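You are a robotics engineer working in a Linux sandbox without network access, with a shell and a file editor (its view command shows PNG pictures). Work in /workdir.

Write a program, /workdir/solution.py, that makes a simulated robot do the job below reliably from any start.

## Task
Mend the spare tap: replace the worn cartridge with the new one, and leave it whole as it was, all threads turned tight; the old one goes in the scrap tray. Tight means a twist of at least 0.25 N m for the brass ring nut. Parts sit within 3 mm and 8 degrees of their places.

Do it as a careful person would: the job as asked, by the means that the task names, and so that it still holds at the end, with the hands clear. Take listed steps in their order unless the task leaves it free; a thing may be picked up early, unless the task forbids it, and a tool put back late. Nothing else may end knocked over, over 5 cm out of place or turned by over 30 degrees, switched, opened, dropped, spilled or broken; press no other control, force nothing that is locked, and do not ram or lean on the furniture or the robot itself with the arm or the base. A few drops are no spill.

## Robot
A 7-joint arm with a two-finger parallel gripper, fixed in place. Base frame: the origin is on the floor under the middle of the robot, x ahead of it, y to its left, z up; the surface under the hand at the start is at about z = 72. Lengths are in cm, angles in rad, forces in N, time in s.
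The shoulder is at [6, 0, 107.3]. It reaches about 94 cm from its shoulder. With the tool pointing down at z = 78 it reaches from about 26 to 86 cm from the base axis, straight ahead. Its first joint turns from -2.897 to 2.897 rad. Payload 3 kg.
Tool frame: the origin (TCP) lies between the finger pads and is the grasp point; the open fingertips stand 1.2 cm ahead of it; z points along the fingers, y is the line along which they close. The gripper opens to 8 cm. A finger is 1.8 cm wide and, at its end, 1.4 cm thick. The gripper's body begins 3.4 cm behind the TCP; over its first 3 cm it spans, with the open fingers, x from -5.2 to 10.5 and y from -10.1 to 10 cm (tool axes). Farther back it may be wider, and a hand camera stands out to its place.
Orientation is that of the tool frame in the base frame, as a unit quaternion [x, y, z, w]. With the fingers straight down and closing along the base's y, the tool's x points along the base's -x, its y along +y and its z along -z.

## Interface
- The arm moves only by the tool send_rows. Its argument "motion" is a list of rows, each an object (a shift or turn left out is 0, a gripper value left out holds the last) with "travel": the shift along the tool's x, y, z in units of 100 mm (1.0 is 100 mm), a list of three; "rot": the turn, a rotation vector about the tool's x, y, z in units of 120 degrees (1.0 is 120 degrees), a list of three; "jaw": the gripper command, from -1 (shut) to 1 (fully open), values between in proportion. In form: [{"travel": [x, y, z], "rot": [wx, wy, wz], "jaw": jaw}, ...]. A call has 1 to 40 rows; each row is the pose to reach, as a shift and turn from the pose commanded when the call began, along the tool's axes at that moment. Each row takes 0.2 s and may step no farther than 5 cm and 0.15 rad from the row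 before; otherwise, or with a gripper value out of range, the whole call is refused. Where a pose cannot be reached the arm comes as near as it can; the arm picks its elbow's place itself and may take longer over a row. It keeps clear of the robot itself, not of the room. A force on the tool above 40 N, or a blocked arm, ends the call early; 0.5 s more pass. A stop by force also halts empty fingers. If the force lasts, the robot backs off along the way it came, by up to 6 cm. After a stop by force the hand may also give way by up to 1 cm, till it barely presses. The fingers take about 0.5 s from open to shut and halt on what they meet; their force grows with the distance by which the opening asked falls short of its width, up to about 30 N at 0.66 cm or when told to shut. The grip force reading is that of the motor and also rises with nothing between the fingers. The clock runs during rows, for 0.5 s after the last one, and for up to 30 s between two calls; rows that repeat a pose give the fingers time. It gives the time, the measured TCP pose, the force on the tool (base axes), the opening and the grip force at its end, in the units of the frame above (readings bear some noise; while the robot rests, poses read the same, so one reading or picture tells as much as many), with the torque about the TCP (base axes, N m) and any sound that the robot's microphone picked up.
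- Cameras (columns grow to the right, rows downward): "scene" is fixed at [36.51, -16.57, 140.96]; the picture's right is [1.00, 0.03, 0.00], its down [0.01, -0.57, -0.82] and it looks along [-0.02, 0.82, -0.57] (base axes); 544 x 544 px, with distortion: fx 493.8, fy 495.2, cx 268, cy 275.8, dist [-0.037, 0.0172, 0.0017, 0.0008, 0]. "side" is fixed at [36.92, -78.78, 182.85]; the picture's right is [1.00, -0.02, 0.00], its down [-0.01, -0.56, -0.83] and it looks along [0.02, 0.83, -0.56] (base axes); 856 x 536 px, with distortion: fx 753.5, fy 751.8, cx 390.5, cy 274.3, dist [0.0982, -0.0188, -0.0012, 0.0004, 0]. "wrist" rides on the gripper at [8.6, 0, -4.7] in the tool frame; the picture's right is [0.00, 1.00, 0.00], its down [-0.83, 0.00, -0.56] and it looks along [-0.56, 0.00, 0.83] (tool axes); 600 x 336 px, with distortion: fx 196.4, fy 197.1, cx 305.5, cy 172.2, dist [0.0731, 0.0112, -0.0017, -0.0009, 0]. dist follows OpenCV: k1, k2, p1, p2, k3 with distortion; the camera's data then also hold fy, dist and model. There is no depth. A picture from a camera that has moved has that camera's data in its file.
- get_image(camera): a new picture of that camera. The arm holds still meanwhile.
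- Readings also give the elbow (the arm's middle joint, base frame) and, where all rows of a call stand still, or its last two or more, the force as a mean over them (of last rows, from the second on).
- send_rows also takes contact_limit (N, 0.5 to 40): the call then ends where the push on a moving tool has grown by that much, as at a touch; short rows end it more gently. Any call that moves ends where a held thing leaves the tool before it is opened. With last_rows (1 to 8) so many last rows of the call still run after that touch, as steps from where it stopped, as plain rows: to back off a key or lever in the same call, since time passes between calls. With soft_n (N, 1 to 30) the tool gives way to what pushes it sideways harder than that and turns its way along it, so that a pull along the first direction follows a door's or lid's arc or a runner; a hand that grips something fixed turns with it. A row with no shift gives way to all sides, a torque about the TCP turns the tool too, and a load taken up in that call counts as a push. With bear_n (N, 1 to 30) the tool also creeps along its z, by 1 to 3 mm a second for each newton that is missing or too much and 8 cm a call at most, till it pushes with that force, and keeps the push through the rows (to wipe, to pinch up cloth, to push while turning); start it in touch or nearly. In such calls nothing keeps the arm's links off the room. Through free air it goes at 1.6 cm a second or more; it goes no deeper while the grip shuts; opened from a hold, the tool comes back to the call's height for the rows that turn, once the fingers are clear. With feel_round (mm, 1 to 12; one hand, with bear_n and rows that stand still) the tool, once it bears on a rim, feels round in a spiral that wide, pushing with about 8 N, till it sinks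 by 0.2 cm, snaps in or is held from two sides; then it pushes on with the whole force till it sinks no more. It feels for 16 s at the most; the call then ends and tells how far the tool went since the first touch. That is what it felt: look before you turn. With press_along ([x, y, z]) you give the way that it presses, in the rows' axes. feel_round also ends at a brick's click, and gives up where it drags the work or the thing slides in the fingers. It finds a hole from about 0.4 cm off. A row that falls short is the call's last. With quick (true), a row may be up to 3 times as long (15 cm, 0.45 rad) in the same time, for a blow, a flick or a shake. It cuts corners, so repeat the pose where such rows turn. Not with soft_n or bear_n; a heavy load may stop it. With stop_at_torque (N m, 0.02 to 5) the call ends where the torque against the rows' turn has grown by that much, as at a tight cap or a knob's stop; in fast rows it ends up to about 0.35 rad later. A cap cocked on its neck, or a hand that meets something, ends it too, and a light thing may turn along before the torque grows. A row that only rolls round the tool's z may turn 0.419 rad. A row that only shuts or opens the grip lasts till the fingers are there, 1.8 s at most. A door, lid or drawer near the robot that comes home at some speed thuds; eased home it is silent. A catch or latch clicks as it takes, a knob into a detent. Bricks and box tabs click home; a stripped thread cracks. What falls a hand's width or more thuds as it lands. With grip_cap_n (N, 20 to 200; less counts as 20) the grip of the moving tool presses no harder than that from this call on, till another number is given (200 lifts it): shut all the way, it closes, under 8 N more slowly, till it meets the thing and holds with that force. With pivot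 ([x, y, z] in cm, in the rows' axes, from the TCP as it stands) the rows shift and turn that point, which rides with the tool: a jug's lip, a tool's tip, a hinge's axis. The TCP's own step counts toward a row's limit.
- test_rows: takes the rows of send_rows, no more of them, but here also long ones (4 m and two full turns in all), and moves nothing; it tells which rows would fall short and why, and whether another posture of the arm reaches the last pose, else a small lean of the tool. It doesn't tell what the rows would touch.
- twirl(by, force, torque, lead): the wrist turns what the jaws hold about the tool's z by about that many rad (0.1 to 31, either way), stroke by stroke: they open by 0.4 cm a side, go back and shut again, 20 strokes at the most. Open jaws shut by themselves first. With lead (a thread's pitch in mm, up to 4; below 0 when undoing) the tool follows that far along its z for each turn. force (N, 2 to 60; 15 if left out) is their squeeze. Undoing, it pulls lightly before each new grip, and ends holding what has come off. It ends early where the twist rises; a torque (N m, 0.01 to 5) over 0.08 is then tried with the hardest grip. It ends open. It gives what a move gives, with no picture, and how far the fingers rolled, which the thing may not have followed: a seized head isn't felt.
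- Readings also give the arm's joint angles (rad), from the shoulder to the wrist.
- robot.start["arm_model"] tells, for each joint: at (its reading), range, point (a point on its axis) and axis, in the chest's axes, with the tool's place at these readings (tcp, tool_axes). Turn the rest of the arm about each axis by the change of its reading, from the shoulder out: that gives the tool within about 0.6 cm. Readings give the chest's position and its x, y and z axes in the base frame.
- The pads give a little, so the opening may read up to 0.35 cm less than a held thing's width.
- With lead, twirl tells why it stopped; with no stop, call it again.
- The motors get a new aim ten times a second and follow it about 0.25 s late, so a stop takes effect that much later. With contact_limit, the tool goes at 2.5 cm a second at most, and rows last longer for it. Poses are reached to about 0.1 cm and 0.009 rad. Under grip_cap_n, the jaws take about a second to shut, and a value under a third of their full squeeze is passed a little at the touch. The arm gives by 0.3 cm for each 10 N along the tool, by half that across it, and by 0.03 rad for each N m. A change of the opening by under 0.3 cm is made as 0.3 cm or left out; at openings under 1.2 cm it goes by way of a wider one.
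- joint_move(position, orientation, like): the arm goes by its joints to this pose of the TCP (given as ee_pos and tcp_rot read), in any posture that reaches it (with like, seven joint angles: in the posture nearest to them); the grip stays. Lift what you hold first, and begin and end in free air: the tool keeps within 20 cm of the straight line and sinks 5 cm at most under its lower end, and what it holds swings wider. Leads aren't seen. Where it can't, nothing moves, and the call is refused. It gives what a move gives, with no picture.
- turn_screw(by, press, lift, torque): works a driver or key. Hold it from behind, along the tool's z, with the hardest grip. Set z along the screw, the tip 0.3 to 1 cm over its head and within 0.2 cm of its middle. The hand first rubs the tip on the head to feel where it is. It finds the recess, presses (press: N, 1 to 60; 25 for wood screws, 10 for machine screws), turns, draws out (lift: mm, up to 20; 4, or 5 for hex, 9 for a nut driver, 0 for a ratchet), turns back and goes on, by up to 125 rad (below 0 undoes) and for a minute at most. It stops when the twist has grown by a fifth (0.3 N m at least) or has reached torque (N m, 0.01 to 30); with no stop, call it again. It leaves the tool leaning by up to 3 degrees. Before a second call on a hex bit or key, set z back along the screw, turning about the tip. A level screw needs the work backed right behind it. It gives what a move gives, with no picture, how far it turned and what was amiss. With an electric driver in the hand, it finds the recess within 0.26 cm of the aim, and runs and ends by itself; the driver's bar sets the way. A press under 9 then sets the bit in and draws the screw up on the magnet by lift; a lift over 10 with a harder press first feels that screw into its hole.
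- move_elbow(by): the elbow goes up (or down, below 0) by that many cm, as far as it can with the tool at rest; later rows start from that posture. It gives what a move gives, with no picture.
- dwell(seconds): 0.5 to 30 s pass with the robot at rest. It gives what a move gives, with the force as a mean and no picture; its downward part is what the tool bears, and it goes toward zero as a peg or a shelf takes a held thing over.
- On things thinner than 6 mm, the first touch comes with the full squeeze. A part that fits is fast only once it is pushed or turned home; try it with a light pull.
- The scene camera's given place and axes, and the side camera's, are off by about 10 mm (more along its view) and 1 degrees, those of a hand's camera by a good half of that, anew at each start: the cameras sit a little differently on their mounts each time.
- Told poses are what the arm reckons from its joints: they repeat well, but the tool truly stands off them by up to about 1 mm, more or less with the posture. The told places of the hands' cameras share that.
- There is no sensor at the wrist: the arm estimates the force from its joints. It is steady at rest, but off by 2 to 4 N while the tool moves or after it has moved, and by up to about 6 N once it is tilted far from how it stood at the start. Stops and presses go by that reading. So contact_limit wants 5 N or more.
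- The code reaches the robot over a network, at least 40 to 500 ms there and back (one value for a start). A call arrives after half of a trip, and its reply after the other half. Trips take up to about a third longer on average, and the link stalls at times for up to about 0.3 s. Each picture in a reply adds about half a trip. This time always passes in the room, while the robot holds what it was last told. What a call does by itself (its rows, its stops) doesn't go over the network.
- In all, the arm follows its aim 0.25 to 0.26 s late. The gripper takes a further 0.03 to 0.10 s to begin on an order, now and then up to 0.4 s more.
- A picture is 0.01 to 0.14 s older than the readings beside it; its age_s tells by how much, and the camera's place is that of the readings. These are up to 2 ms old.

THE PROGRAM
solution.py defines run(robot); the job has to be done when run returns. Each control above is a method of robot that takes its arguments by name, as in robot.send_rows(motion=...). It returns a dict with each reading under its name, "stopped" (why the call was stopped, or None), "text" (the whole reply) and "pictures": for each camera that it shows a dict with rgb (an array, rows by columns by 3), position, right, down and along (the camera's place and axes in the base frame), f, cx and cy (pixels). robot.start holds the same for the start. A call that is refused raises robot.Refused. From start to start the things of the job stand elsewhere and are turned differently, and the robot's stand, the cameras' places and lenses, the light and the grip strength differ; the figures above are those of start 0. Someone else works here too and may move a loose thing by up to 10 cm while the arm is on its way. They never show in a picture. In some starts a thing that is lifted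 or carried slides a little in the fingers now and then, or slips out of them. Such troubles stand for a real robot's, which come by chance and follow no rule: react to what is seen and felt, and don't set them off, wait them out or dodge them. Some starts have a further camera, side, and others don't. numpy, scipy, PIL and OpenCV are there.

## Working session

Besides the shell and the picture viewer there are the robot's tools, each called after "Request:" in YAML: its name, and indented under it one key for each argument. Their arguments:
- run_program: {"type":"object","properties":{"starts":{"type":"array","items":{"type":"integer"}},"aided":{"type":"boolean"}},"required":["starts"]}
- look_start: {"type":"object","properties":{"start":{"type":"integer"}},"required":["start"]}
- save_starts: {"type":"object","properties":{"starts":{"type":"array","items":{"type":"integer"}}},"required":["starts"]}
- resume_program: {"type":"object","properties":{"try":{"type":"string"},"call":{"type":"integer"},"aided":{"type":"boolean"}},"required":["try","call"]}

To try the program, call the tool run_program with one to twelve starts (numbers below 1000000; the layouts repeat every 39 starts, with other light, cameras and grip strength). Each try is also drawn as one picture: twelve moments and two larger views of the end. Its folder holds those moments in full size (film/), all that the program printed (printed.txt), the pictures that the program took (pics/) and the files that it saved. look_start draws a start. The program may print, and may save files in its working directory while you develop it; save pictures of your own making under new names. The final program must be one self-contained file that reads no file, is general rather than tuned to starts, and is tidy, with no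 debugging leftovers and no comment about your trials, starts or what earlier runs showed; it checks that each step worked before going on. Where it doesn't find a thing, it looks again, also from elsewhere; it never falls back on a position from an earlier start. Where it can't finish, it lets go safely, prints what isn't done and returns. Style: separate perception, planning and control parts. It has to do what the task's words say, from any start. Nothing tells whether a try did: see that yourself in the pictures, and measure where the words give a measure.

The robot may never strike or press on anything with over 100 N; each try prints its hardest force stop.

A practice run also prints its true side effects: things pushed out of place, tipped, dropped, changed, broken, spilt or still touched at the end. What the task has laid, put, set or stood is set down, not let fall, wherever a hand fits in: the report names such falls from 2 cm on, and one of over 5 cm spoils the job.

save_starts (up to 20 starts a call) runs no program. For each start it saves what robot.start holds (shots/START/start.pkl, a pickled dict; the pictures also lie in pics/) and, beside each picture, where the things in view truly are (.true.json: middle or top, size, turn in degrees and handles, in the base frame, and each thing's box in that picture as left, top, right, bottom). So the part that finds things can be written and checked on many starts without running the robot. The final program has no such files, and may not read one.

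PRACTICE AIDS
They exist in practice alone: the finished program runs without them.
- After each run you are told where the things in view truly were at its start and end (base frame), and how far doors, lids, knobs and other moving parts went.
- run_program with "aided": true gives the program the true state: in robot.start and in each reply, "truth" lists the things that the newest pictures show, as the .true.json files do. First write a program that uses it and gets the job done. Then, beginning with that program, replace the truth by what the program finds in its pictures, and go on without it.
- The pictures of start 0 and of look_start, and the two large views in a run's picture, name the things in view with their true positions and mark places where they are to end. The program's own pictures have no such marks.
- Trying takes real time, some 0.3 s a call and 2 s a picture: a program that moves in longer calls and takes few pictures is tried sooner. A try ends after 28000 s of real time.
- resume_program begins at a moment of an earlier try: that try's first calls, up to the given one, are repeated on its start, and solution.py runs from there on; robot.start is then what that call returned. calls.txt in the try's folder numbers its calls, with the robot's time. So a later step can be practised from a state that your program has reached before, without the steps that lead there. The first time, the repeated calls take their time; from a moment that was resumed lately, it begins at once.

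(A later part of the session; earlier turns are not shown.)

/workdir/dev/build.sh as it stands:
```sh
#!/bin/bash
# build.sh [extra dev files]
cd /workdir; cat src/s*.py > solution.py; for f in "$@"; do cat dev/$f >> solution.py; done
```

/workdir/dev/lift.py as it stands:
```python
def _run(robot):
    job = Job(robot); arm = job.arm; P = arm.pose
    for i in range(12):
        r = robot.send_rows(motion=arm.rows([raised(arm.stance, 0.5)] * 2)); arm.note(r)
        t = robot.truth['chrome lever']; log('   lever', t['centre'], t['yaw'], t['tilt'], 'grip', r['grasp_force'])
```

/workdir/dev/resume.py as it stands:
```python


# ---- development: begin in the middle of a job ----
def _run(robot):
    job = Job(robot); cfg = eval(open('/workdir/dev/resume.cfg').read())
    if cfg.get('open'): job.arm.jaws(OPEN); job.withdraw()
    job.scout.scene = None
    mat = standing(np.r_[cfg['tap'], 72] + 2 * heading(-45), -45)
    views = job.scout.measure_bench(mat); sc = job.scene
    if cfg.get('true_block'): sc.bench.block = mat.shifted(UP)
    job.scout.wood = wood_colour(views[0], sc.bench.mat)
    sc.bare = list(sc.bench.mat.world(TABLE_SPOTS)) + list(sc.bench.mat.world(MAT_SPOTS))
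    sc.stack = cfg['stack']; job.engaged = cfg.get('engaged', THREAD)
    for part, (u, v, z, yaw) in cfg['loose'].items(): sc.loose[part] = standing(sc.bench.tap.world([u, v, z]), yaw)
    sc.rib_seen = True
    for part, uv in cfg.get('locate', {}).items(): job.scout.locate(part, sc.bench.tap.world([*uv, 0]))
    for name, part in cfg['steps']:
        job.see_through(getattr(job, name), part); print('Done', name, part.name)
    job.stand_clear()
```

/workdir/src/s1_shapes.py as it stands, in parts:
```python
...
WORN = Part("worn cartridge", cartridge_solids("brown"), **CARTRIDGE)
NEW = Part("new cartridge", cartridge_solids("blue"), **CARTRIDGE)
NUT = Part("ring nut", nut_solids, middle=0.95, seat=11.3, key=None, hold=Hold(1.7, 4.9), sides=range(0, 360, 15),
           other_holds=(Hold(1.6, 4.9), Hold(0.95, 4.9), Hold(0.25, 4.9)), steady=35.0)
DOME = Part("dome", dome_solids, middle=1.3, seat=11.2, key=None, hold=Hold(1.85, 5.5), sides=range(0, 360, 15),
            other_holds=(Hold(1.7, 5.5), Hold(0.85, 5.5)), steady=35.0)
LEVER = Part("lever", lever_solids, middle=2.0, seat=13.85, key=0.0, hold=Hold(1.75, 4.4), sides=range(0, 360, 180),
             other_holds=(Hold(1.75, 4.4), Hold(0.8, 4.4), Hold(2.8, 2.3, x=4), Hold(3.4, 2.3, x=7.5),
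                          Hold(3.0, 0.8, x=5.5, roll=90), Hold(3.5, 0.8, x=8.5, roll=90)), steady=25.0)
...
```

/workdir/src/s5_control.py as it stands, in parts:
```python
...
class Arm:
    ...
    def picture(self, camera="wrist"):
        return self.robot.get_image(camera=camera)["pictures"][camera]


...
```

```bash
cd /workdir && cut -c1-150 runs/099_start252/log.txt | head -24
```

```text
  1 t100 _run<run<<module>            n2 [55.87 59.38 90.08] [321   0   0] q3 28 q7 -81 F[-1 -1  0] w 4.27    
   lever [57.7, 56.8, 87.4] -57.0 44 grip 30.5
  2 t101 _run<run<<module>            n2 [55.87 59.4  90.57] [321   0   0] q3 28 q7 -81 F[ 0 -1 -1] w 4.27    
   lever [57.7, 56.8, 87.9] -57.0 44 grip 30.7
  3 t102 _run<run<<module>            n2 [55.87 59.39 91.1 ] [321   0   0] q3 28 q7 -81 F[ 0  0 -1] w 4.27    
   lever [57.7, 56.8, 88.5] -57.0 44 grip 30.9
  4 t103 _run<run<<module>            n2 [55.86 59.42 91.62] [321   0   0] q3 28 q7 -81 F[-1 -1  0] w 4.27    
   lever [57.7, 56.8, 89.0] -57.0 44 grip 30.3
  5 t104 _run<run<<module>            n2 [55.85 59.41 92.05] [321   0   0] q3 28 q7 -81 F[-1 -1  0] w 4.27    
   lever [57.7, 56.8, 89.4] -57.0 44 grip 30.8
  6 t105 _run<run<<module>            n2 [55.86 59.42 92.61] [321   0   0] q3 29 q7 -81 F[-1 -1 -1] w 4.27    
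   lever [57.7, 56.8, 90.0] -57.0 44 grip 30.4
  7 t106 _run<run<<module>            n2 [55.88 59.39 93.1 ] [321   0   0] q3 29 q7 -82 F[-1  0 -1] w 4.27    
   lever [57.7, 56.8, 90.5] -57.0 44 grip 30.7
  8 t107 _run<run<<module>            n2 [55.86 59.4  93.55] [321   0   0] q3 29 q7 -82 F[-1  0  0] w 4.27    
   lever [57.7, 56.8, 90.9] -57.0 44 grip 30.8
  9 t108 _run<run<<module>            n2 [55.85 59.41 94.12] [321   0   0] q3 29 q7 -82 F[-2  0  0] w 4.27    
   lever [57.7, 56.8, 91.5] -57.0 44 grip 31.0
 10 t109 _run<run<<module>            n2 [55.88 59.4  94.62] [321   0   0] q3 29 q7 -82 F[-2  0 -1] w 4.27    
   lever [57.7, 56.8, 92.0] -57.0 44 grip 30.4
 11 t110 _run<run<<module>            n2 [55.85 59.39 95.06] [321   0   0] q3 29 q7 -82 F[-2  1 -1] w 4.27    
   lever [57.7, 56.8, 92.4] -57.0 44 grip 30.4
 12 t111 _run<run<<module>            n2 [55.87 59.39 95.6 ] [321   0   0] q3 29 q7 -82 F[-2  0 -1] w 4.27    
   lever [57.7, 56.8, 92.9] -57.0 44 grip 30.9
```

```bash
cd /workdir && cat > dev/resume.cfg <<'E'
dict(open=True, true_block=False, tap=[54.8,60.5], stack=[WORN,NUT,DOME], loose={NEW:(-14.9,-4.1,0,-95)}, locate={LEVER:(-2.4,-8.8)}, steps=[('set_aside',LEVER)])
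E
dev/build.sh proxy.py resume.py
```

```text
(no output)
```

Request:
resume_program:
  try: "097_start252"
  call: 43
  aided: true

```text
start 252: the program ran to its end; ended at 337 s after 100 calls; force stops 0; side effects: none; picture: runs/100_start252/film.png
truly, at the start (base frame, cm): new cartridge middle [41.4, 68.1, 76.5], turned -5.0 degrees; chrome dome middle [54.8, 60.5, 85.5], turned -45.0 degrees; chrome lever middle [57.7, 57.6, 89.0], turned -45.0 degrees; scrap tray top [65.8, 41.0, 73.4], turned -45.0 degrees
truly, at the end (base frame, cm): new cartridge middle [41.4, 68.1, 76.5], turned -5.0 degrees; chrome dome middle [54.8, 60.5, 85.5], turned -45.0 degrees; chrome lever middle [39.0, 55.5, 74.2], turned 94.0 degrees; worn cartridge middle [54.7, 60.4, 85.7], turned -45.0 degrees; scrap tray top [65.8, 41.0, 73.4], turned -45.0 degrees; spare tap middle [58.5, 56.7, 79.3], turned -45.0 degrees; green work board middle [56.2, 59.0, 72.5], turned -45.0 degrees; scrap tray middle [65.8, 41.0, 74.1], turned -45.0 degrees
Done set_aside lever
```

```bash
cd /workdir && cut -c1-220 runs/100_start252/log.txt | grep -v " pic \|look_round\|find_again\|confirm" | sed -n 8,44p
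```

```text
      ## locate lever at [ -4.8  -14.56   2.55] yaw 38 tilt 143 | err [ 0.01  0.16 -0.11] yaw 3 tilt 140 rib True 9.6s
 25     test every row is in reach 
 26     test every row is in reach 
 27 t152 travel<pick<carry            n21 [ -5.   -14.28  95.51] [295   0   0] q3 41 q7 -43 F[-2  0  0] w 7.94    
 28 t156 travel<pick<carry            n21 [ -5.18 -14.95  81.79] [396   7  -3] q3 44 q7 -123 F[-1  1  0] w 7.94    
 29 t158 jaws<pick<carry              n3 [ -5.19 -14.96  81.84] [396   7  -3] q3 45 q7 -123 F[-1  1  1] w 7.56    
 30 t159 pick<carry<stand_up          n2 [ -5.11 -14.9   81.85] [396   7  -3] q3 45 q7 -123 F[-1  1  0] w 7.56    
 32 t161 pick<carry<stand_up          n3 [ -5.03 -14.65  79.67] [396   7  -3] q3 42 q7 -122 F[-1  2  1] w 7.56    
 34 t164 feel<pick<carry              n9 [ -4.69 -14.    74.95] [396   7  -3] q3 38 q7 -121 F[-1  0  1] w 7.56    
 35 t166 jaws<close_on<pick           n3 [ -4.68 -14.01  74.95] [396   7  -3] q3 38 q7 -121 F[-1  0  1] w 4.40    
 36 t172 travel<land<carry            n30 [ -1.12 -19.85  76.81] [330  60   1] q3 12 q7 -28 F[-1  1 -2] w 4.37 off[-0.16  0.19 -0.16] tilt 87   
 37 t175 feel<land<carry              n8 [ -1.12 -19.88  74.39] [330  60   0] q3 11 q7 -28 F[ 0  2 -2] w 4.37 off[-0.1   0.14 -0.09] tilt 87   
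 38 t176 jaws<let_go<land             n3 [ -1.12 -19.88  74.39] [330  60   0] q3 11 q7 -28 F[-1  2 -2] w 7.48    
      ## set_aside LOST [40.89 46.64 74.4 ]
 39 t178 withdraw<recover<see_through n5 [ -6.96 -21.47  77.91] [330  60   0] q3 14 q7 -29 F[-1  2 -2] w 7.48    
 40 t179 jaws<withdraw<recover        n3 [ -6.95 -21.47  77.91] [330  60   0] q3 14 q7 -29 F[-1  2 -1] w 7.99    
      ## locate lever at [  3.51 -19.7    2.5 ] yaw -55 tilt 177 | err [-0.19  0.16 -0.01] yaw 1 tilt 175 rib True 6.5s
 48     test every row is in reach 
 49     test every row is in reach 
 50 t214 travel<pick<carry            n29 [  5.25 -22.5   80.88] [262 -27   2] q3 40 q7 -88 F[-4  0  1] w 7.99    
 51 t215 jaws<pick<carry              n3 [  5.25 -22.5   80.88] [262 -27   2] q3 40 q7 -88 F[-4  0  1] w 7.48    
 52 t216 pick<carry<stand_up          n2 [  5.26 -22.41  80.95] [262 -28   3] q3 41 q7 -89 F[-4 -1  1] w 7.48    
 54 t218 pick<carry<stand_up          n3 [  4.46 -21.29  77.97] [261 -27   2] q3 39 q7 -88 F[-2 -1  1] w 7.48    
 56 t221 feel<pick<carry              n8 [  3.5  -19.65  74.76] [262 -27   2] q3 36 q7 -88 F[-1  1  2] w 7.48    
 57 t222 jaws<close_on<pick           n3 [  3.52 -19.65  74.76] [262 -27   2] q3 36 q7 -88 F[-1  1  1] w 4.32    
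 58 t228 travel<land<carry            n25 [ -1.12 -19.85  76.81] [329  60   0] q3 -45 q7 -50 F[-1  2 -1] w 4.32 off[ 0.24 -0.03  0.2 ] tilt 91   
 59 t230 feel<land<carry              n8 [ -1.11 -19.84  74.4 ] [331  60  -1] q3 -43 q7 -49 F[0 1 0] w 4.32 off[0.28 0.02 0.18] tilt 92   
 60 t232 jaws<let_go<land             n3 [ -1.11 -19.84  74.4 ] [331  60  -1] q3 -43 q7 -49 F[0 1 1] w 7.53    
      ## set_aside LOST [40.89 46.64 74.4 ]
 61 t234 withdraw<recover<see_through n5 [ -6.91 -21.52  77.89] [331  60   0] q3 -43 q7 -50 F[ 0  2 -1] w 7.53    
 62 t235 jaws<withdraw<recover        n3 [ -6.91 -21.52  77.9 ] [331  60   0] q3 -43 q7 -50 F[ 0  2 -1] w 7.99    
      ## locate lever at [ -1.85 -18.72   1.33] yaw 65 tilt 94 | err [-0.11 -0.11  0.13] yaw -0 tilt 90 rib True 5.4s
 69     test every row is in reach 
 70     test every row is in reach 
 71 t264 travel<pick<carry            n33 [  0.23 -18.03  81.08] [335 -11   1] q3 -26 q7 -132 F[-1 -1  0] w 7.99    
 72 t265 jaws<pick<carry              n3 [  0.22 -18.03  81.09] [335 -11   1] q3 -26 q7 -132 F[-1 -1  0] w 7.51    
 73 t266 pick<carry<stand_up          n2 [  0.13 -18.08  81.21] [335 -11   1] q3 -26 q7 -132 F[ 0 -1  0] w 7.51    
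```

```bash
cd /workdir && dev/build.sh && python dev/unused.py; awk 'length>120' solution.py | wc -l; cp -r src src_bak_101; cp solution.py solution_final_101.py; diff solution_final_094.py solution.py | grep '^[<>]' | cut -c1-130
```

```text
def run
1763 lines
0
> from contextlib import suppress
> LEVER_PERCH = np.array([0.4, 0.0, 15.4])  # the lever's foot when it hangs on the tip of the stem
> def find_perched(views, tap):
>     """The lever's pose if it lies on top of the tap, or None; there only its blade stands out."""
>     angles = lattice(span(30, 6), np.arange(15, 61, 5.0), [0])
>     turns = tap.R @ Rotation.from_euler("ZYX", angles, degrees=True).as_matrix()
>     places = np.tile(tap.world(LEVER_PERCH), (len(turns), 1))
>     support = agreement(LEVER.fine, views, places, turns)[0]
>     return Pose(places[0], turns[support.argmax()]) if support.max() > 0.2 else None
> 
> 
> def outward(stance):
>     """How far the tool points away from the robot; the more, the likelier the wrist flips over."""
>     return frame_of(stance).R[:, 2] @ heading(azimuth_of(stance[:3] - SHOULDER))
> 
> 
>         effort += 200 * max(outward(pick) - 0.55, 0)
<         """Brings the elbow and the wrist back in line between the shoulder and the tool, which stays where it is."""
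>         """Brings the elbow and the wrist back in line between the shoulder and the tool, if there is a way."""
<         self.note(self.robot.joint_move(position=self.pose.p.tolist(), like=posture.tolist(),
<                                         orientation=Rotation.from_matrix(self.pose.R).as_quat().tolist()))
>         with suppress(self.robot.Refused):
>             self.note(self.robot.joint_move(position=self.pose.p.tolist(), like=posture.tolist(),
>                                             orientation=Rotation.from_matrix(self.pose.R).as_quat().tolist()))
<         self.found_unmoved = None
>         self.trusted = None
<         """Searches the table for a part around a point, or `far` and wide; tells whether it was found."""
<         before = self.scene.loose.pop(part, None)
>         """Searches for a part around a point, or `far` and wide; tells whether it was found lying loose.
> 
>         The lever may hang askew on the stem, which counts as loose, or have fallen back level.
>         """
>         before, tap = self.scene.loose.pop(part, None), self.scene.bench.tap
>             in_doubt = part is LEVER and sighting.support < 8 and np.linalg.norm((point - tap.p)[:2]) < 12
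>             perched = in_doubt and find_perched(views, tap)
>             if perched and perched.tilt > 30:
>                 self.scene.loose[part] = self.trusted = perched
>                 return True
>             if perched and not far:
>                 return False
<                     self.found_unmoved = self.scene.loose[part]
>                     self.trusted = self.scene.loose[part]
<         if blends_in(part, pose) or pose is self.found_unmoved:
>         if blends_in(part, pose) or pose is self.trusted:
```

Request:
run_program:
  starts: [255,256,257,258,259,260,261,262,263,264,265,266]

```text
start 255: the program ran to its end; ended at 475 s after 216 calls; force stops 0; side effects: none; picture: runs/101_start255/film.png
truly, at the start (base frame, cm): new cartridge middle [28.9, 68.5, 76.5], turned -67.0 degrees; chrome dome middle [40.7, 60.5, 85.5], turned -45.0 degrees; chrome lever middle [43.5, 57.6, 89.0], turned -45.0 degrees; scrap tray top [51.6, 41.0, 73.4], turned -45.0 degrees; scrap tray middle [51.6, 41.0, 74.1], turned -45.0 degrees
truly, at the end (base frame, cm): new cartridge middle [40.5, 60.4, 85.7], turned -45.0 degrees; chrome dome middle [40.6, 60.5, 85.5], turned -46.0 degrees; chrome lever middle [43.5, 57.6, 89.0], turned -45.0 degrees; worn cartridge middle [51.5, 41.1, 76.9], turned 0.0 degrees; scrap tray top [51.6, 41.0, 73.4], turned -45.0 degrees; spare tap middle [44.2, 56.7, 79.3], turned -46.0 degrees; green work board middle [42.1, 59.0, 72.5], turned -45.0 degrees; scrap tray middle [51.6, 41.0, 74.1], turned -45.0 degrees
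Done: take off the lever
Done: take off the dome
Done: take off the ring nut
Done: put the worn cartridge in the scrap tray
Done: fit the new cartridge
The ring nut took a twist of about 0.71 N m.
Done: fit the ring nut
Done: fit the dome
Done: fit the lever

start 256: the program ran to its end; ended at 663 s after 293 calls; force stops 1, the hardest at 40 N; side effects: none; picture: runs/101_start256/film.png
truly, at the start (base frame, cm): new cartridge middle [39.4, 63.6, 76.5], turned 145.0 degrees; chrome dome middle [51.3, 56.9, 85.5], turned -45.0 degrees; chrome lever middle [54.1, 54.0, 89.0], turned -45.0 degrees; scrap tray top [62.2, 37.5, 73.4], turned -45.0 degrees
truly, at the end (base frame, cm): new cartridge middle [51.1, 56.9, 85.7], turned -44.0 degrees; chrome dome middle [51.2, 57.0, 85.5], turned -45.0 degrees; chrome lever middle [54.1, 54.1, 89.0], turned -45.0 degrees; worn cartridge middle [62.1, 37.2, 76.9], turned -11.0 degrees; scrap tray top [62.2, 37.5, 73.4], turned -45.0 degrees; spare tap middle [54.9, 53.3, 79.3], turned -45.0 degrees; green work board middle [52.7, 55.5, 72.5], turned -45.0 degrees; scrap tray middle [62.2, 37.5, 74.1], turned -45.0 degrees
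The lever slipped out of the fingers.
The lever is not seen where it was.
The lever is not seen where it was.
Done: take off the lever
Done: take off the dome
Done: take off the ring nut
The worn cartridge slipped out of the fingers.
Done: put the worn cartridge in the scrap tray
Done: fit the new cartridge
The ring nut took a twist of about 0.70 N m.
Done: fit the ring nut
Done: fit the dome
Done: fit the lever

start 257: the program ran to its end; ended at 626 s after 267 calls; force stops 0; side effects: none; picture: runs/101_start257/film.png
truly, at the start (base frame, cm): new cartridge middle [33.0, 76.2, 76.5], turned -20.0 degrees; chrome dome middle [47.7, 67.5, 85.5], turned -45.0 degrees; chrome lever middle [50.6, 64.7, 89.0], turned -45.0 degrees; scrap tray top [58.7, 48.1, 73.4], turned -45.0 degrees
truly, at the end (base frame, cm): new cartridge middle [47.5, 67.5, 85.7], turned -43.0 degrees; chrome dome middle [47.6, 67.5, 85.5], turned -44.0 degrees; chrome lever middle [50.5, 64.7, 89.0], turned -44.0 degrees; worn cartridge middle [58.6, 48.2, 76.9], turned 0.0 degrees; scrap tray top [58.7, 48.1, 73.4], turned -45.0 degrees; spare tap middle [51.4, 63.9, 79.3], turned -44.0 degrees; green work board middle [49.2, 66.1, 72.5], turned -45.0 degrees; scrap tray middle [58.7, 48.1, 74.1], turned -45.0 degrees
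Done: take off the lever
Done: take off the dome
Done: take off the ring nut
Done: put the worn cartridge in the scrap tray
Done: fit the new cartridge
The ring nut is not seen where it was.
The ring nut took a twist of about 0.57 N m.
Done: fit the ring nut
Done: fit the dome
Done: fit the lever

start 258: the program ran to its end; ended at 512 s after 224 calls; force stops 1, the hardest at 40 N; side effects: none; picture: runs/101_start258/film.png
truly, at the start (base frame, cm): new cartridge middle [45.2, 60.1, 76.5], turned -9.0 degrees; chrome dome middle [54.8, 53.4, 85.5], turned -45.0 degrees; chrome lever middle [57.7, 50.5, 89.0], turned -45.0 degrees; scrap tray top [65.8, 33.9, 73.4], turned -45.0 degrees
truly, at the end (base frame, cm): new cartridge middle [54.8, 53.4, 85.7], turned -44.0 degrees; chrome dome middle [54.8, 53.4, 85.5], turned -45.0 degrees; chrome lever middle [57.7, 50.6, 89.0], turned -45.0 degrees; worn cartridge middle [65.8, 34.1, 76.9], turned 0.0 degrees; scrap tray top [65.8, 33.9, 73.4], turned -45.0 degrees; spare tap middle [58.5, 49.7, 79.3], turned -45.0 degrees; green work board middle [56.2, 52.0, 72.5], turned -45.0 degrees; scrap tray middle [65.8, 33.9, 74.1], turned -45.0 degrees
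Done: take off the lever
Done: take off the dome
Done: take off the ring nut
Done: put the worn cartridge in the scrap tray
Done: fit the new cartridge
The ring nut is not seen where it was.
The ring nut took a twist of about 0.61 N m.
Done: fit the ring nut
Done: fit the dome
Done: fit the lever

start 259: the program ran to its end; ended at 484 s after 239 calls; force stops 0; side effects: none; picture: runs/101_start259/film.png
truly, at the start (base frame, cm): new cartridge middle [33.6, 77.7, 76.5], turned -101.0 degrees; chrome dome middle [47.7, 67.5, 85.5], turned -45.0 degrees; chrome lever middle [50.6, 64.7, 89.0], turned -45.0 degrees; scrap tray top [58.7, 48.1, 73.4], turned -45.0 degrees
truly, at the end (base frame, cm): new cartridge middle [47.5, 67.6, 85.7], turned -45.0 degrees; chrome dome middle [47.5, 67.6, 85.5], turned -46.0 degrees; chrome lever middle [50.4, 64.8, 89.0], turned -44.0 degrees; worn cartridge middle [58.7, 48.0, 76.9], turned 0.0 degrees; scrap tray top [58.7, 48.1, 73.4], turned -45.0 degrees; spare tap middle [51.2, 63.9, 79.3], turned -45.0 degrees; green work board middle [49.1, 66.1, 72.5], turned -45.0 degrees; scrap tray middle [58.7, 48.1, 74.1], turned -45.0 degrees
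Done: take off the lever
Done: take off the dome
Done: take off the ring nut
Done: put the worn cartridge in the scrap tray
Done: fit the new cartridge
The ring nut took a twist of about 0.56 N m.
Done: fit the ring nut
Done: fit the dome
Done: fit the lever

start 260: the program ran to its end; ended at 513 s after 246 calls; force stops 0; side effects: none; picture: runs/101_start260/film.png
truly, at the start (base frame, cm): new cartridge middle [35.4, 78.5, 76.5], turned -152.0 degrees; chrome dome middle [47.7, 67.5, 85.5], turned -45.0 degrees; chrome lever middle [50.6, 64.7, 89.0], turned -45.0 degrees; scrap tray top [58.7, 48.1, 73.4], turned -45.0 degrees
truly, at the end (base frame, cm): new cartridge middle [47.6, 67.6, 85.7], turned -46.0 degrees; chrome dome middle [47.6, 67.6, 85.5], turned -45.0 degrees; chrome lever middle [50.5, 64.7, 89.0], turned -46.0 degrees; worn cartridge middle [58.8, 48.1, 76.9], turned 0.0 degrees; scrap tray top [58.7, 48.1, 73.4], turned -45.0 degrees; spare tap middle [51.3, 63.9, 79.3], turned -46.0 degrees; green work board middle [49.1, 66.1, 72.5], turned -45.0 degrees; scrap tray middle [58.7, 48.1, 74.1], turned -45.0 degrees
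Done: take off the lever
Done: take off the dome
Done: take off the ring nut
Done: put the worn cartridge in the scrap tray
Done: fit the new cartridge
The ring nut took a twist of about 0.60 N m.
Done: fit the ring nut
Done: fit the dome
Done: fit the lever

start 261: the program ran to its end; ended at 554 s after 242 calls; force stops 0; side effects: none; picture: runs/101_start261/film.png
truly, at the start (base frame, cm): new cartridge middle [43.4, 66.8, 76.5], turned -49.0 degrees; chrome dome middle [54.8, 60.5, 85.5], turned -45.0 degrees; chrome lever middle [57.7, 57.6, 89.0], turned -45.0 degrees; scrap tray top [65.8, 41.0, 73.4], turned -45.0 degrees
truly, at the end (base frame, cm): new cartridge middle [54.8, 60.5, 85.7], turned -44.0 degrees; chrome dome middle [54.8, 60.6, 85.5], turned -45.0 degrees; chrome lever middle [57.7, 57.7, 89.0], turned -44.0 degrees; worn cartridge middle [65.8, 41.0, 76.9], turned 0.0 degrees; scrap tray top [65.8, 41.0, 73.4], turned -45.0 degrees; spare tap middle [58.5, 56.8, 79.3], turned -45.0 degrees; green work board middle [56.2, 59.1, 72.5], turned -45.0 degrees; scrap tray middle [65.8, 41.0, 74.1], turned -45.0 degrees
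Done: take off the lever
Done: take off the dome
Done: take off the ring nut
Done: put the worn cartridge in the scrap tray
Done: fit the new cartridge
The ring nut took a twist of about 0.49 N m.
Done: fit the ring nut
Done: fit the dome
Done: fit the lever

start 262: the program ran to its end; ended at 476 s after 220 calls; force stops 0; side effects: none; picture: runs/101_start262/film.png
truly, at the start (base frame, cm): new cartridge middle [41.5, 69.2, 76.5], turned -92.0 degrees; chrome dome middle [51.3, 64.0, 85.5], turned -45.0 degrees; chrome lever middle [54.1, 61.1, 89.0], turned -45.0 degrees; scrap tray top [62.2, 44.5, 73.4], turned -45.0 degrees
truly, at the end (base frame, cm): new cartridge middle [51.2, 64.0, 85.7], turned -44.0 degrees; chrome dome middle [51.3, 64.1, 85.5], turned -45.0 degrees; chrome lever middle [54.2, 61.2, 89.0], turned -45.0 degrees; worn cartridge middle [62.3, 44.6, 76.9], turned 0.0 degrees; scrap tray top [62.2, 44.6, 73.4], turned -45.0 degrees; spare tap middle [55.0, 60.3, 79.3], turned -45.0 degrees; green work board middle [52.7, 62.6, 72.5], turned -45.0 degrees; scrap tray middle [62.2, 44.6, 74.1], turned -45.0 degrees
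Done: take off the lever
Done: take off the dome
Done: take off the ring nut
Done: put the worn cartridge in the scrap tray
Done: fit the new cartridge
The ring nut took a twist of about 0.60 N m.
Done: fit the ring nut
Done: fit the dome
Done: fit the lever

start 263: the program ran to its end; ended at 424 s after 202 calls; force stops 0; side effects: none; picture: runs/101_start263/film.png
truly, at the start (base frame, cm): new cartridge middle [34.1, 63.0, 76.5], turned 29.0 degrees; chrome dome middle [47.7, 53.4, 85.5], turned -45.0 degrees; chrome lever middle [50.6, 50.5, 89.0], turned -45.0 degrees; scrap tray top [58.7, 33.9, 73.4], turned -45.0 degrees; scrap tray middle [58.7, 33.9, 74.1], turned -45.0 degrees; spare tap middle [51.4, 49.7, 79.3], turned -45.0 degrees; green work board middle [49.1, 52.0, 72.5], turned -45.0 degrees
truly, at the end (base frame, cm): new cartridge middle [47.7, 53.3, 85.7], turned -44.0 degrees; chrome dome middle [47.7, 53.4, 85.5], turned -46.0 degrees; chrome lever middle [50.6, 50.6, 89.0], turned -45.0 degrees; worn cartridge middle [58.8, 33.9, 76.9], turned 0.0 degrees; scrap tray top [58.7, 33.9, 73.4], turned -45.0 degrees; spare tap middle [51.4, 49.7, 79.3], turned -45.0 degrees; green work board middle [49.1, 52.0, 72.5], turned -45.0 degrees; scrap tray middle [58.7, 33.9, 74.1], turned -45.0 degrees
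Done: take off the lever
Done: take off the dome
Done: take off the ring nut
Done: put the worn cartridge in the scrap tray
Done: fit the new cartridge
The ring nut took a twist of about 0.59 N m.
Done: fit the ring nut
Done: fit the dome
Done: fit the lever

start 264: the program ran to its end; ended at 494 s after 245 calls; force stops 0; side effects: none; picture: runs/101_start264/film.png
truly, at the start (base frame, cm): new cartridge middle [44.2, 70.2, 76.5], turned -171.0 degrees; chrome dome middle [54.8, 60.5, 85.5], turned -45.0 degrees; chrome lever middle [57.7, 57.6, 89.0], turned -45.0 degrees; scrap tray top [65.8, 41.0, 73.4], turned -45.0 degrees
truly, at the end (base frame, cm): new cartridge middle [54.6, 60.4, 85.7], turned -45.0 degrees; chrome dome middle [54.6, 60.5, 85.5], turned -45.0 degrees; chrome lever middle [57.5, 57.6, 89.0], turned -45.0 degrees; worn cartridge middle [66.0, 41.0, 76.9], turned 0.0 degrees; scrap tray top [65.8, 41.0, 73.4], turned -45.0 degrees; spare tap middle [58.4, 56.8, 79.3], turned -45.0 degrees; green work board middle [56.2, 59.0, 72.5], turned -45.0 degrees; scrap tray middle [65.8, 41.0, 74.1], turned -45.0 degrees
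Done: take off the lever
Done: take off the dome
Done: take off the ring nut
Done: put the worn cartridge in the scrap tray
Done: fit the new cartridge
The ring nut took a twist of about 0.63 N m.
Done: fit the ring nut
Done: fit the dome
Done: fit the lever

start 265: the program ran to its end; ended at 470 s after 228 calls; force stops 0; side effects: none; picture: runs/101_start265/film.png
truly, at the start (base frame, cm): new cartridge middle [30.3, 71.9, 76.5], turned -178.0 degrees; chrome dome middle [40.7, 67.5, 85.5], turned -45.0 degrees; chrome lever middle [43.5, 64.7, 89.0], turned -45.0 degrees; scrap tray top [51.6, 48.1, 73.4], turned -45.0 degrees; scrap tray middle [51.6, 48.1, 74.1], turned -45.0 degrees
truly, at the end (base frame, cm): new cartridge middle [40.7, 67.5, 85.7], turned -46.0 degrees; chrome dome middle [40.7, 67.6, 85.5], turned -45.0 degrees; chrome lever middle [43.6, 64.6, 89.0], turned -46.0 degrees; worn cartridge middle [51.9, 48.1, 76.9], turned 0.0 degrees; scrap tray top [51.7, 48.1, 73.4], turned -45.0 degrees; spare tap middle [44.4, 63.8, 79.3], turned -46.0 degrees; green work board middle [42.1, 66.1, 72.5], turned -45.0 degrees; scrap tray middle [51.7, 48.1, 74.1], turned -45.0 degrees
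Done: take off the lever
Done: take off the dome
Done: take off the ring nut
Done: put the worn cartridge in the scrap tray
Done: fit the new cartridge
The ring nut took a twist of about 0.53 N m.
Done: fit the ring nut
Done: fit the dome
Done: fit the lever

start 266: the program ran to its end; ended at 443 s after 207 calls; force stops 0; side effects: none; picture: runs/101_start266/film.png
truly, at the start (base frame, cm): new cartridge middle [32.9, 57.8, 76.5], turned -123.0 degrees; chrome dome middle [47.7, 46.3, 85.5], turned -45.0 degrees; chrome lever middle [50.6, 43.4, 89.0], turned -45.0 degrees; scrap tray top [58.7, 26.9, 73.4], turned -45.0 degrees
truly, at the end (base frame, cm): new cartridge middle [47.7, 46.3, 85.7], turned -45.0 degrees; chrome dome middle [47.7, 46.3, 85.5], turned -45.0 degrees; chrome lever middle [50.6, 43.5, 89.0], turned -45.0 degrees; worn cartridge middle [58.9, 26.9, 76.9], turned 0.0 degrees; scrap tray top [58.7, 26.9, 73.4], turned -45.0 degrees; spare tap middle [51.4, 42.6, 79.3], turned -45.0 degrees; green work board middle [49.2, 44.9, 72.5], turned -45.0 degrees; scrap tray middle [58.7, 26.9, 74.1], turned -45.0 degrees
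Done: take off the lever
Done: take off the dome
Done: take off the ring nut
Done: put the worn cartridge in the scrap tray
Done: fit the new cartridge
The ring nut took a twist of about 0.57 N m.
Done: fit the ring nut
Done: fit the dome
Done: fit the lever
```

```bash
cd /workdir && for s in 256 258; do echo == $s; ls runs/101_start$s | paste -sd' '; grep -n -i "stop\|force" runs/101_start$s/calls.txt | head; done; grep -l "stops so far\|force on the tool" runs/101_start258/pics/*.json 2>/dev/null | head -2; grep -h "force on the tool\|40 N" runs/0[89]*/log.txt | grep -v "changed by" | cut -c1-170 | head -8; awk 'NR>150' runs/101_start258/calls.txt | cut -c1-40 | paste -sd' ' | sed 's/send_rows/r/g; s/get_image/I/g; s/ s / /g'
```

```text
== 256
calls.txt film film.png pics printed.txt solution.py
== 258
calls.txt film film.png pics printed.txt solution.py
 38 t78 jaws<close_on<pick           n3 [  4.38 -16.46  73.89] [189  -7   0] q3 -4 q7 41 F[1 0 0] w 4.52   stopped in row 1: the force on the tool passed its limit at  
394 t970 jaws<close_on<pick           n3 [  3.62 -17.59  73.74] [199   0   0] q3 11 q7 42 F[ 0 -1  1] w 4.37   stopped in row 1: the force on the tool passed its limit at
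177 t1227 feel<nudge<stand_up          n13 [16.44  2.83 86.33] [210   0   0] q3 -6 q7 14 F[ 1 -1  0] w 0.00   stopped in row 9: the force on the tool passed its limit at 
292 t592 press_home<install<see_through n10 [ 0.28 -0.03 88.48] [135   0   0] q3 -5 q7 98 F[-2 -1 -1] w 4.37 off[ 0.16 -0.   -0.14] tilt 0  stopped in row 9: the force on
151 395.0 r 152 396.0 r 153 397.0 r 154 398.0 r 155 399.1 r 156 400.1 r 157 401.1 r 158 402.1 r 159 403.1 r 160 404.1 r 161 405.2 r 162 406.2 r 163 407.2 r 164 408.2 r 165 409.2 r 166 410.2 r 167 411.4 r 168 412.4 r 169 413.6 r 170 414.6 r 171 415.6 r 172 416.6 r 173 417.7 r 174 418.7 r 175 419.7 r 176 420.7 r 177 421.7 r 178 422.7 r 179 423.7 r 180 424.7 r 181 425.7 r 182 426.9 r 183 427.9 r 184 429.0 r 185 430.0 r 186 431.0 r 187 432.6 r 188 434.4 r 189 436.2 r 190 436.5 I 191 440.1 r 192 441.3 r 193 441.6 I 194 443.6 r 195 443.9 I 196 446.5 r 197 448.1 r 198 453.4 r 199 458.4 r 200 461.2 r 201 462.5 r 202 464.2 r 203 466.0 r 204 467.6 r 205 467.9 I 206 472.8 r 207 474.2 r 208 475.4 r 209 475.8 I 210 477.6 r 211 477.9 I 212 481.1 r 213 483.1 r 214 488.1 r 215 491.8 r 216 494.6 r 217 497.4 r 218 498.8 r 219 501.2 r 220 503.1 r 221 504.7 r 222 506.1 r 223 507.9 r 224 512.0 r
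```

View /workdir/runs/101_start258/film.png

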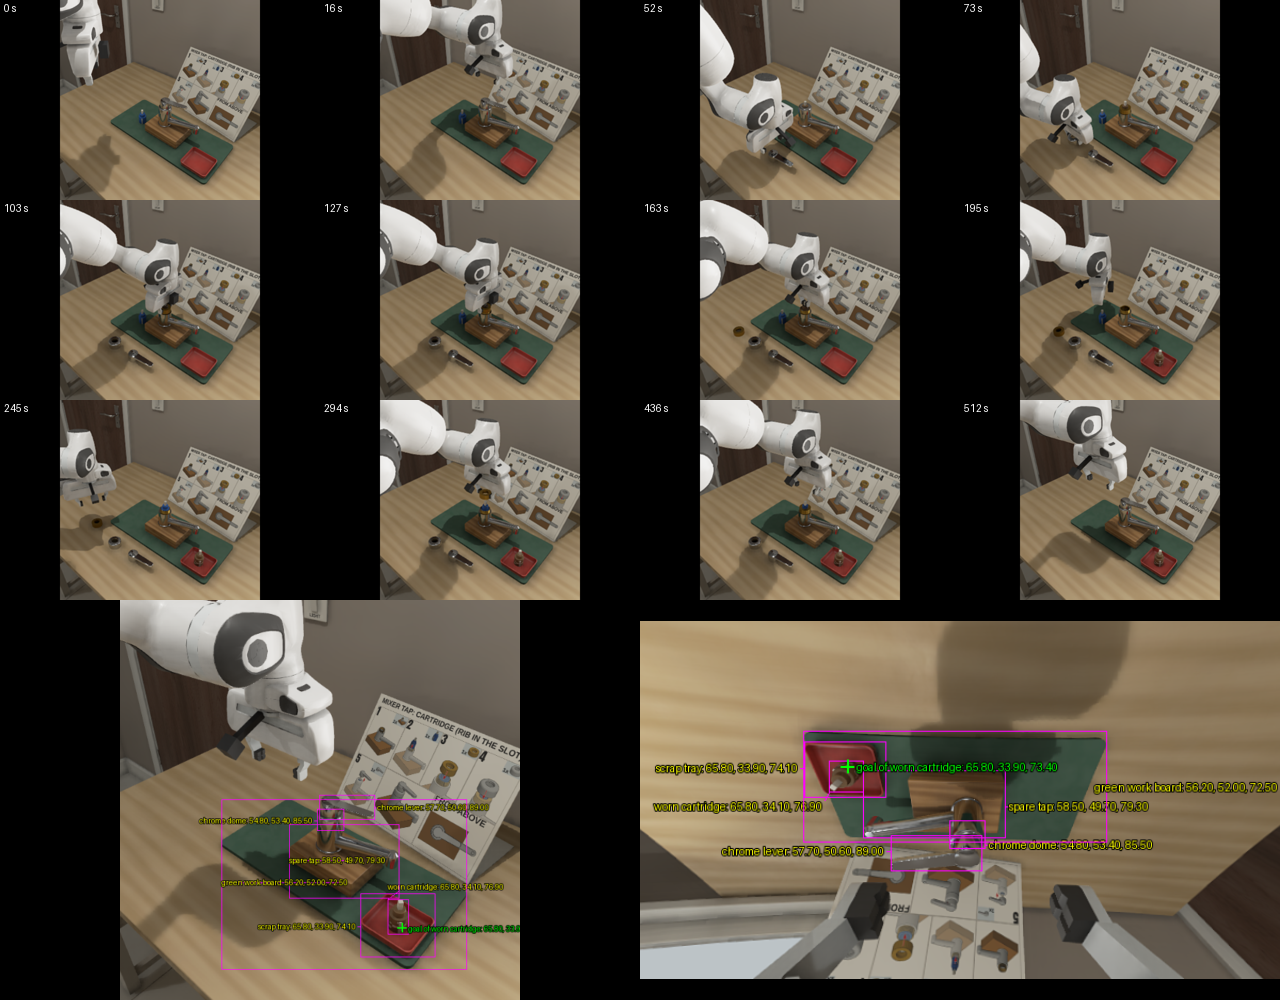

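```bash
cd /workdir && cmp solution.py runs/101_start266/solution.py && echo same; python -m py_compile solution.py && echo compiles; sed -n 1,16p solution.py; grep -nEi "open\(|truth|pickle|imwrite|start [0-9]|todo|debug|trial|earlier run" solution.py | head; grep -n "print(" solution.py | cut -c1-130
```

```text
same
compiles
"""Mend the spare tap: strip it, change the cartridge and build it up again.

Lengths are in cm and angles in degrees unless a name says otherwise. The file has four parts:
the shapes of the things, perception, planning and control.
"""
from contextlib import suppress
from dataclasses import dataclass, replace
from itertools import chain, islice, product

import cv2
import numpy as np
from scipy.ndimage import gaussian_filter1d, maximum_filter1d
from scipy.optimize import least_squares
from scipy.spatial import KDTree
from scipy.spatial.transform import Rotation

1151:            print(f"The {self.load.part.name} slipped out of the fingers.")
1422:            print(f"The {part.name} is not seen where it was.")
1728:                print(f"The ring nut took a twist of about {max(np.convolve(twists, [0.5, 0.5])):.2f} N m.")
1756:            print("Done:", steps.pop(0)[0])
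1758:        print(f"Stopped: {trouble}. Not done:", "; ".join(step[0] for step in steps))
1762:        print(f"The hand could not be taken clear: {trouble}")
```

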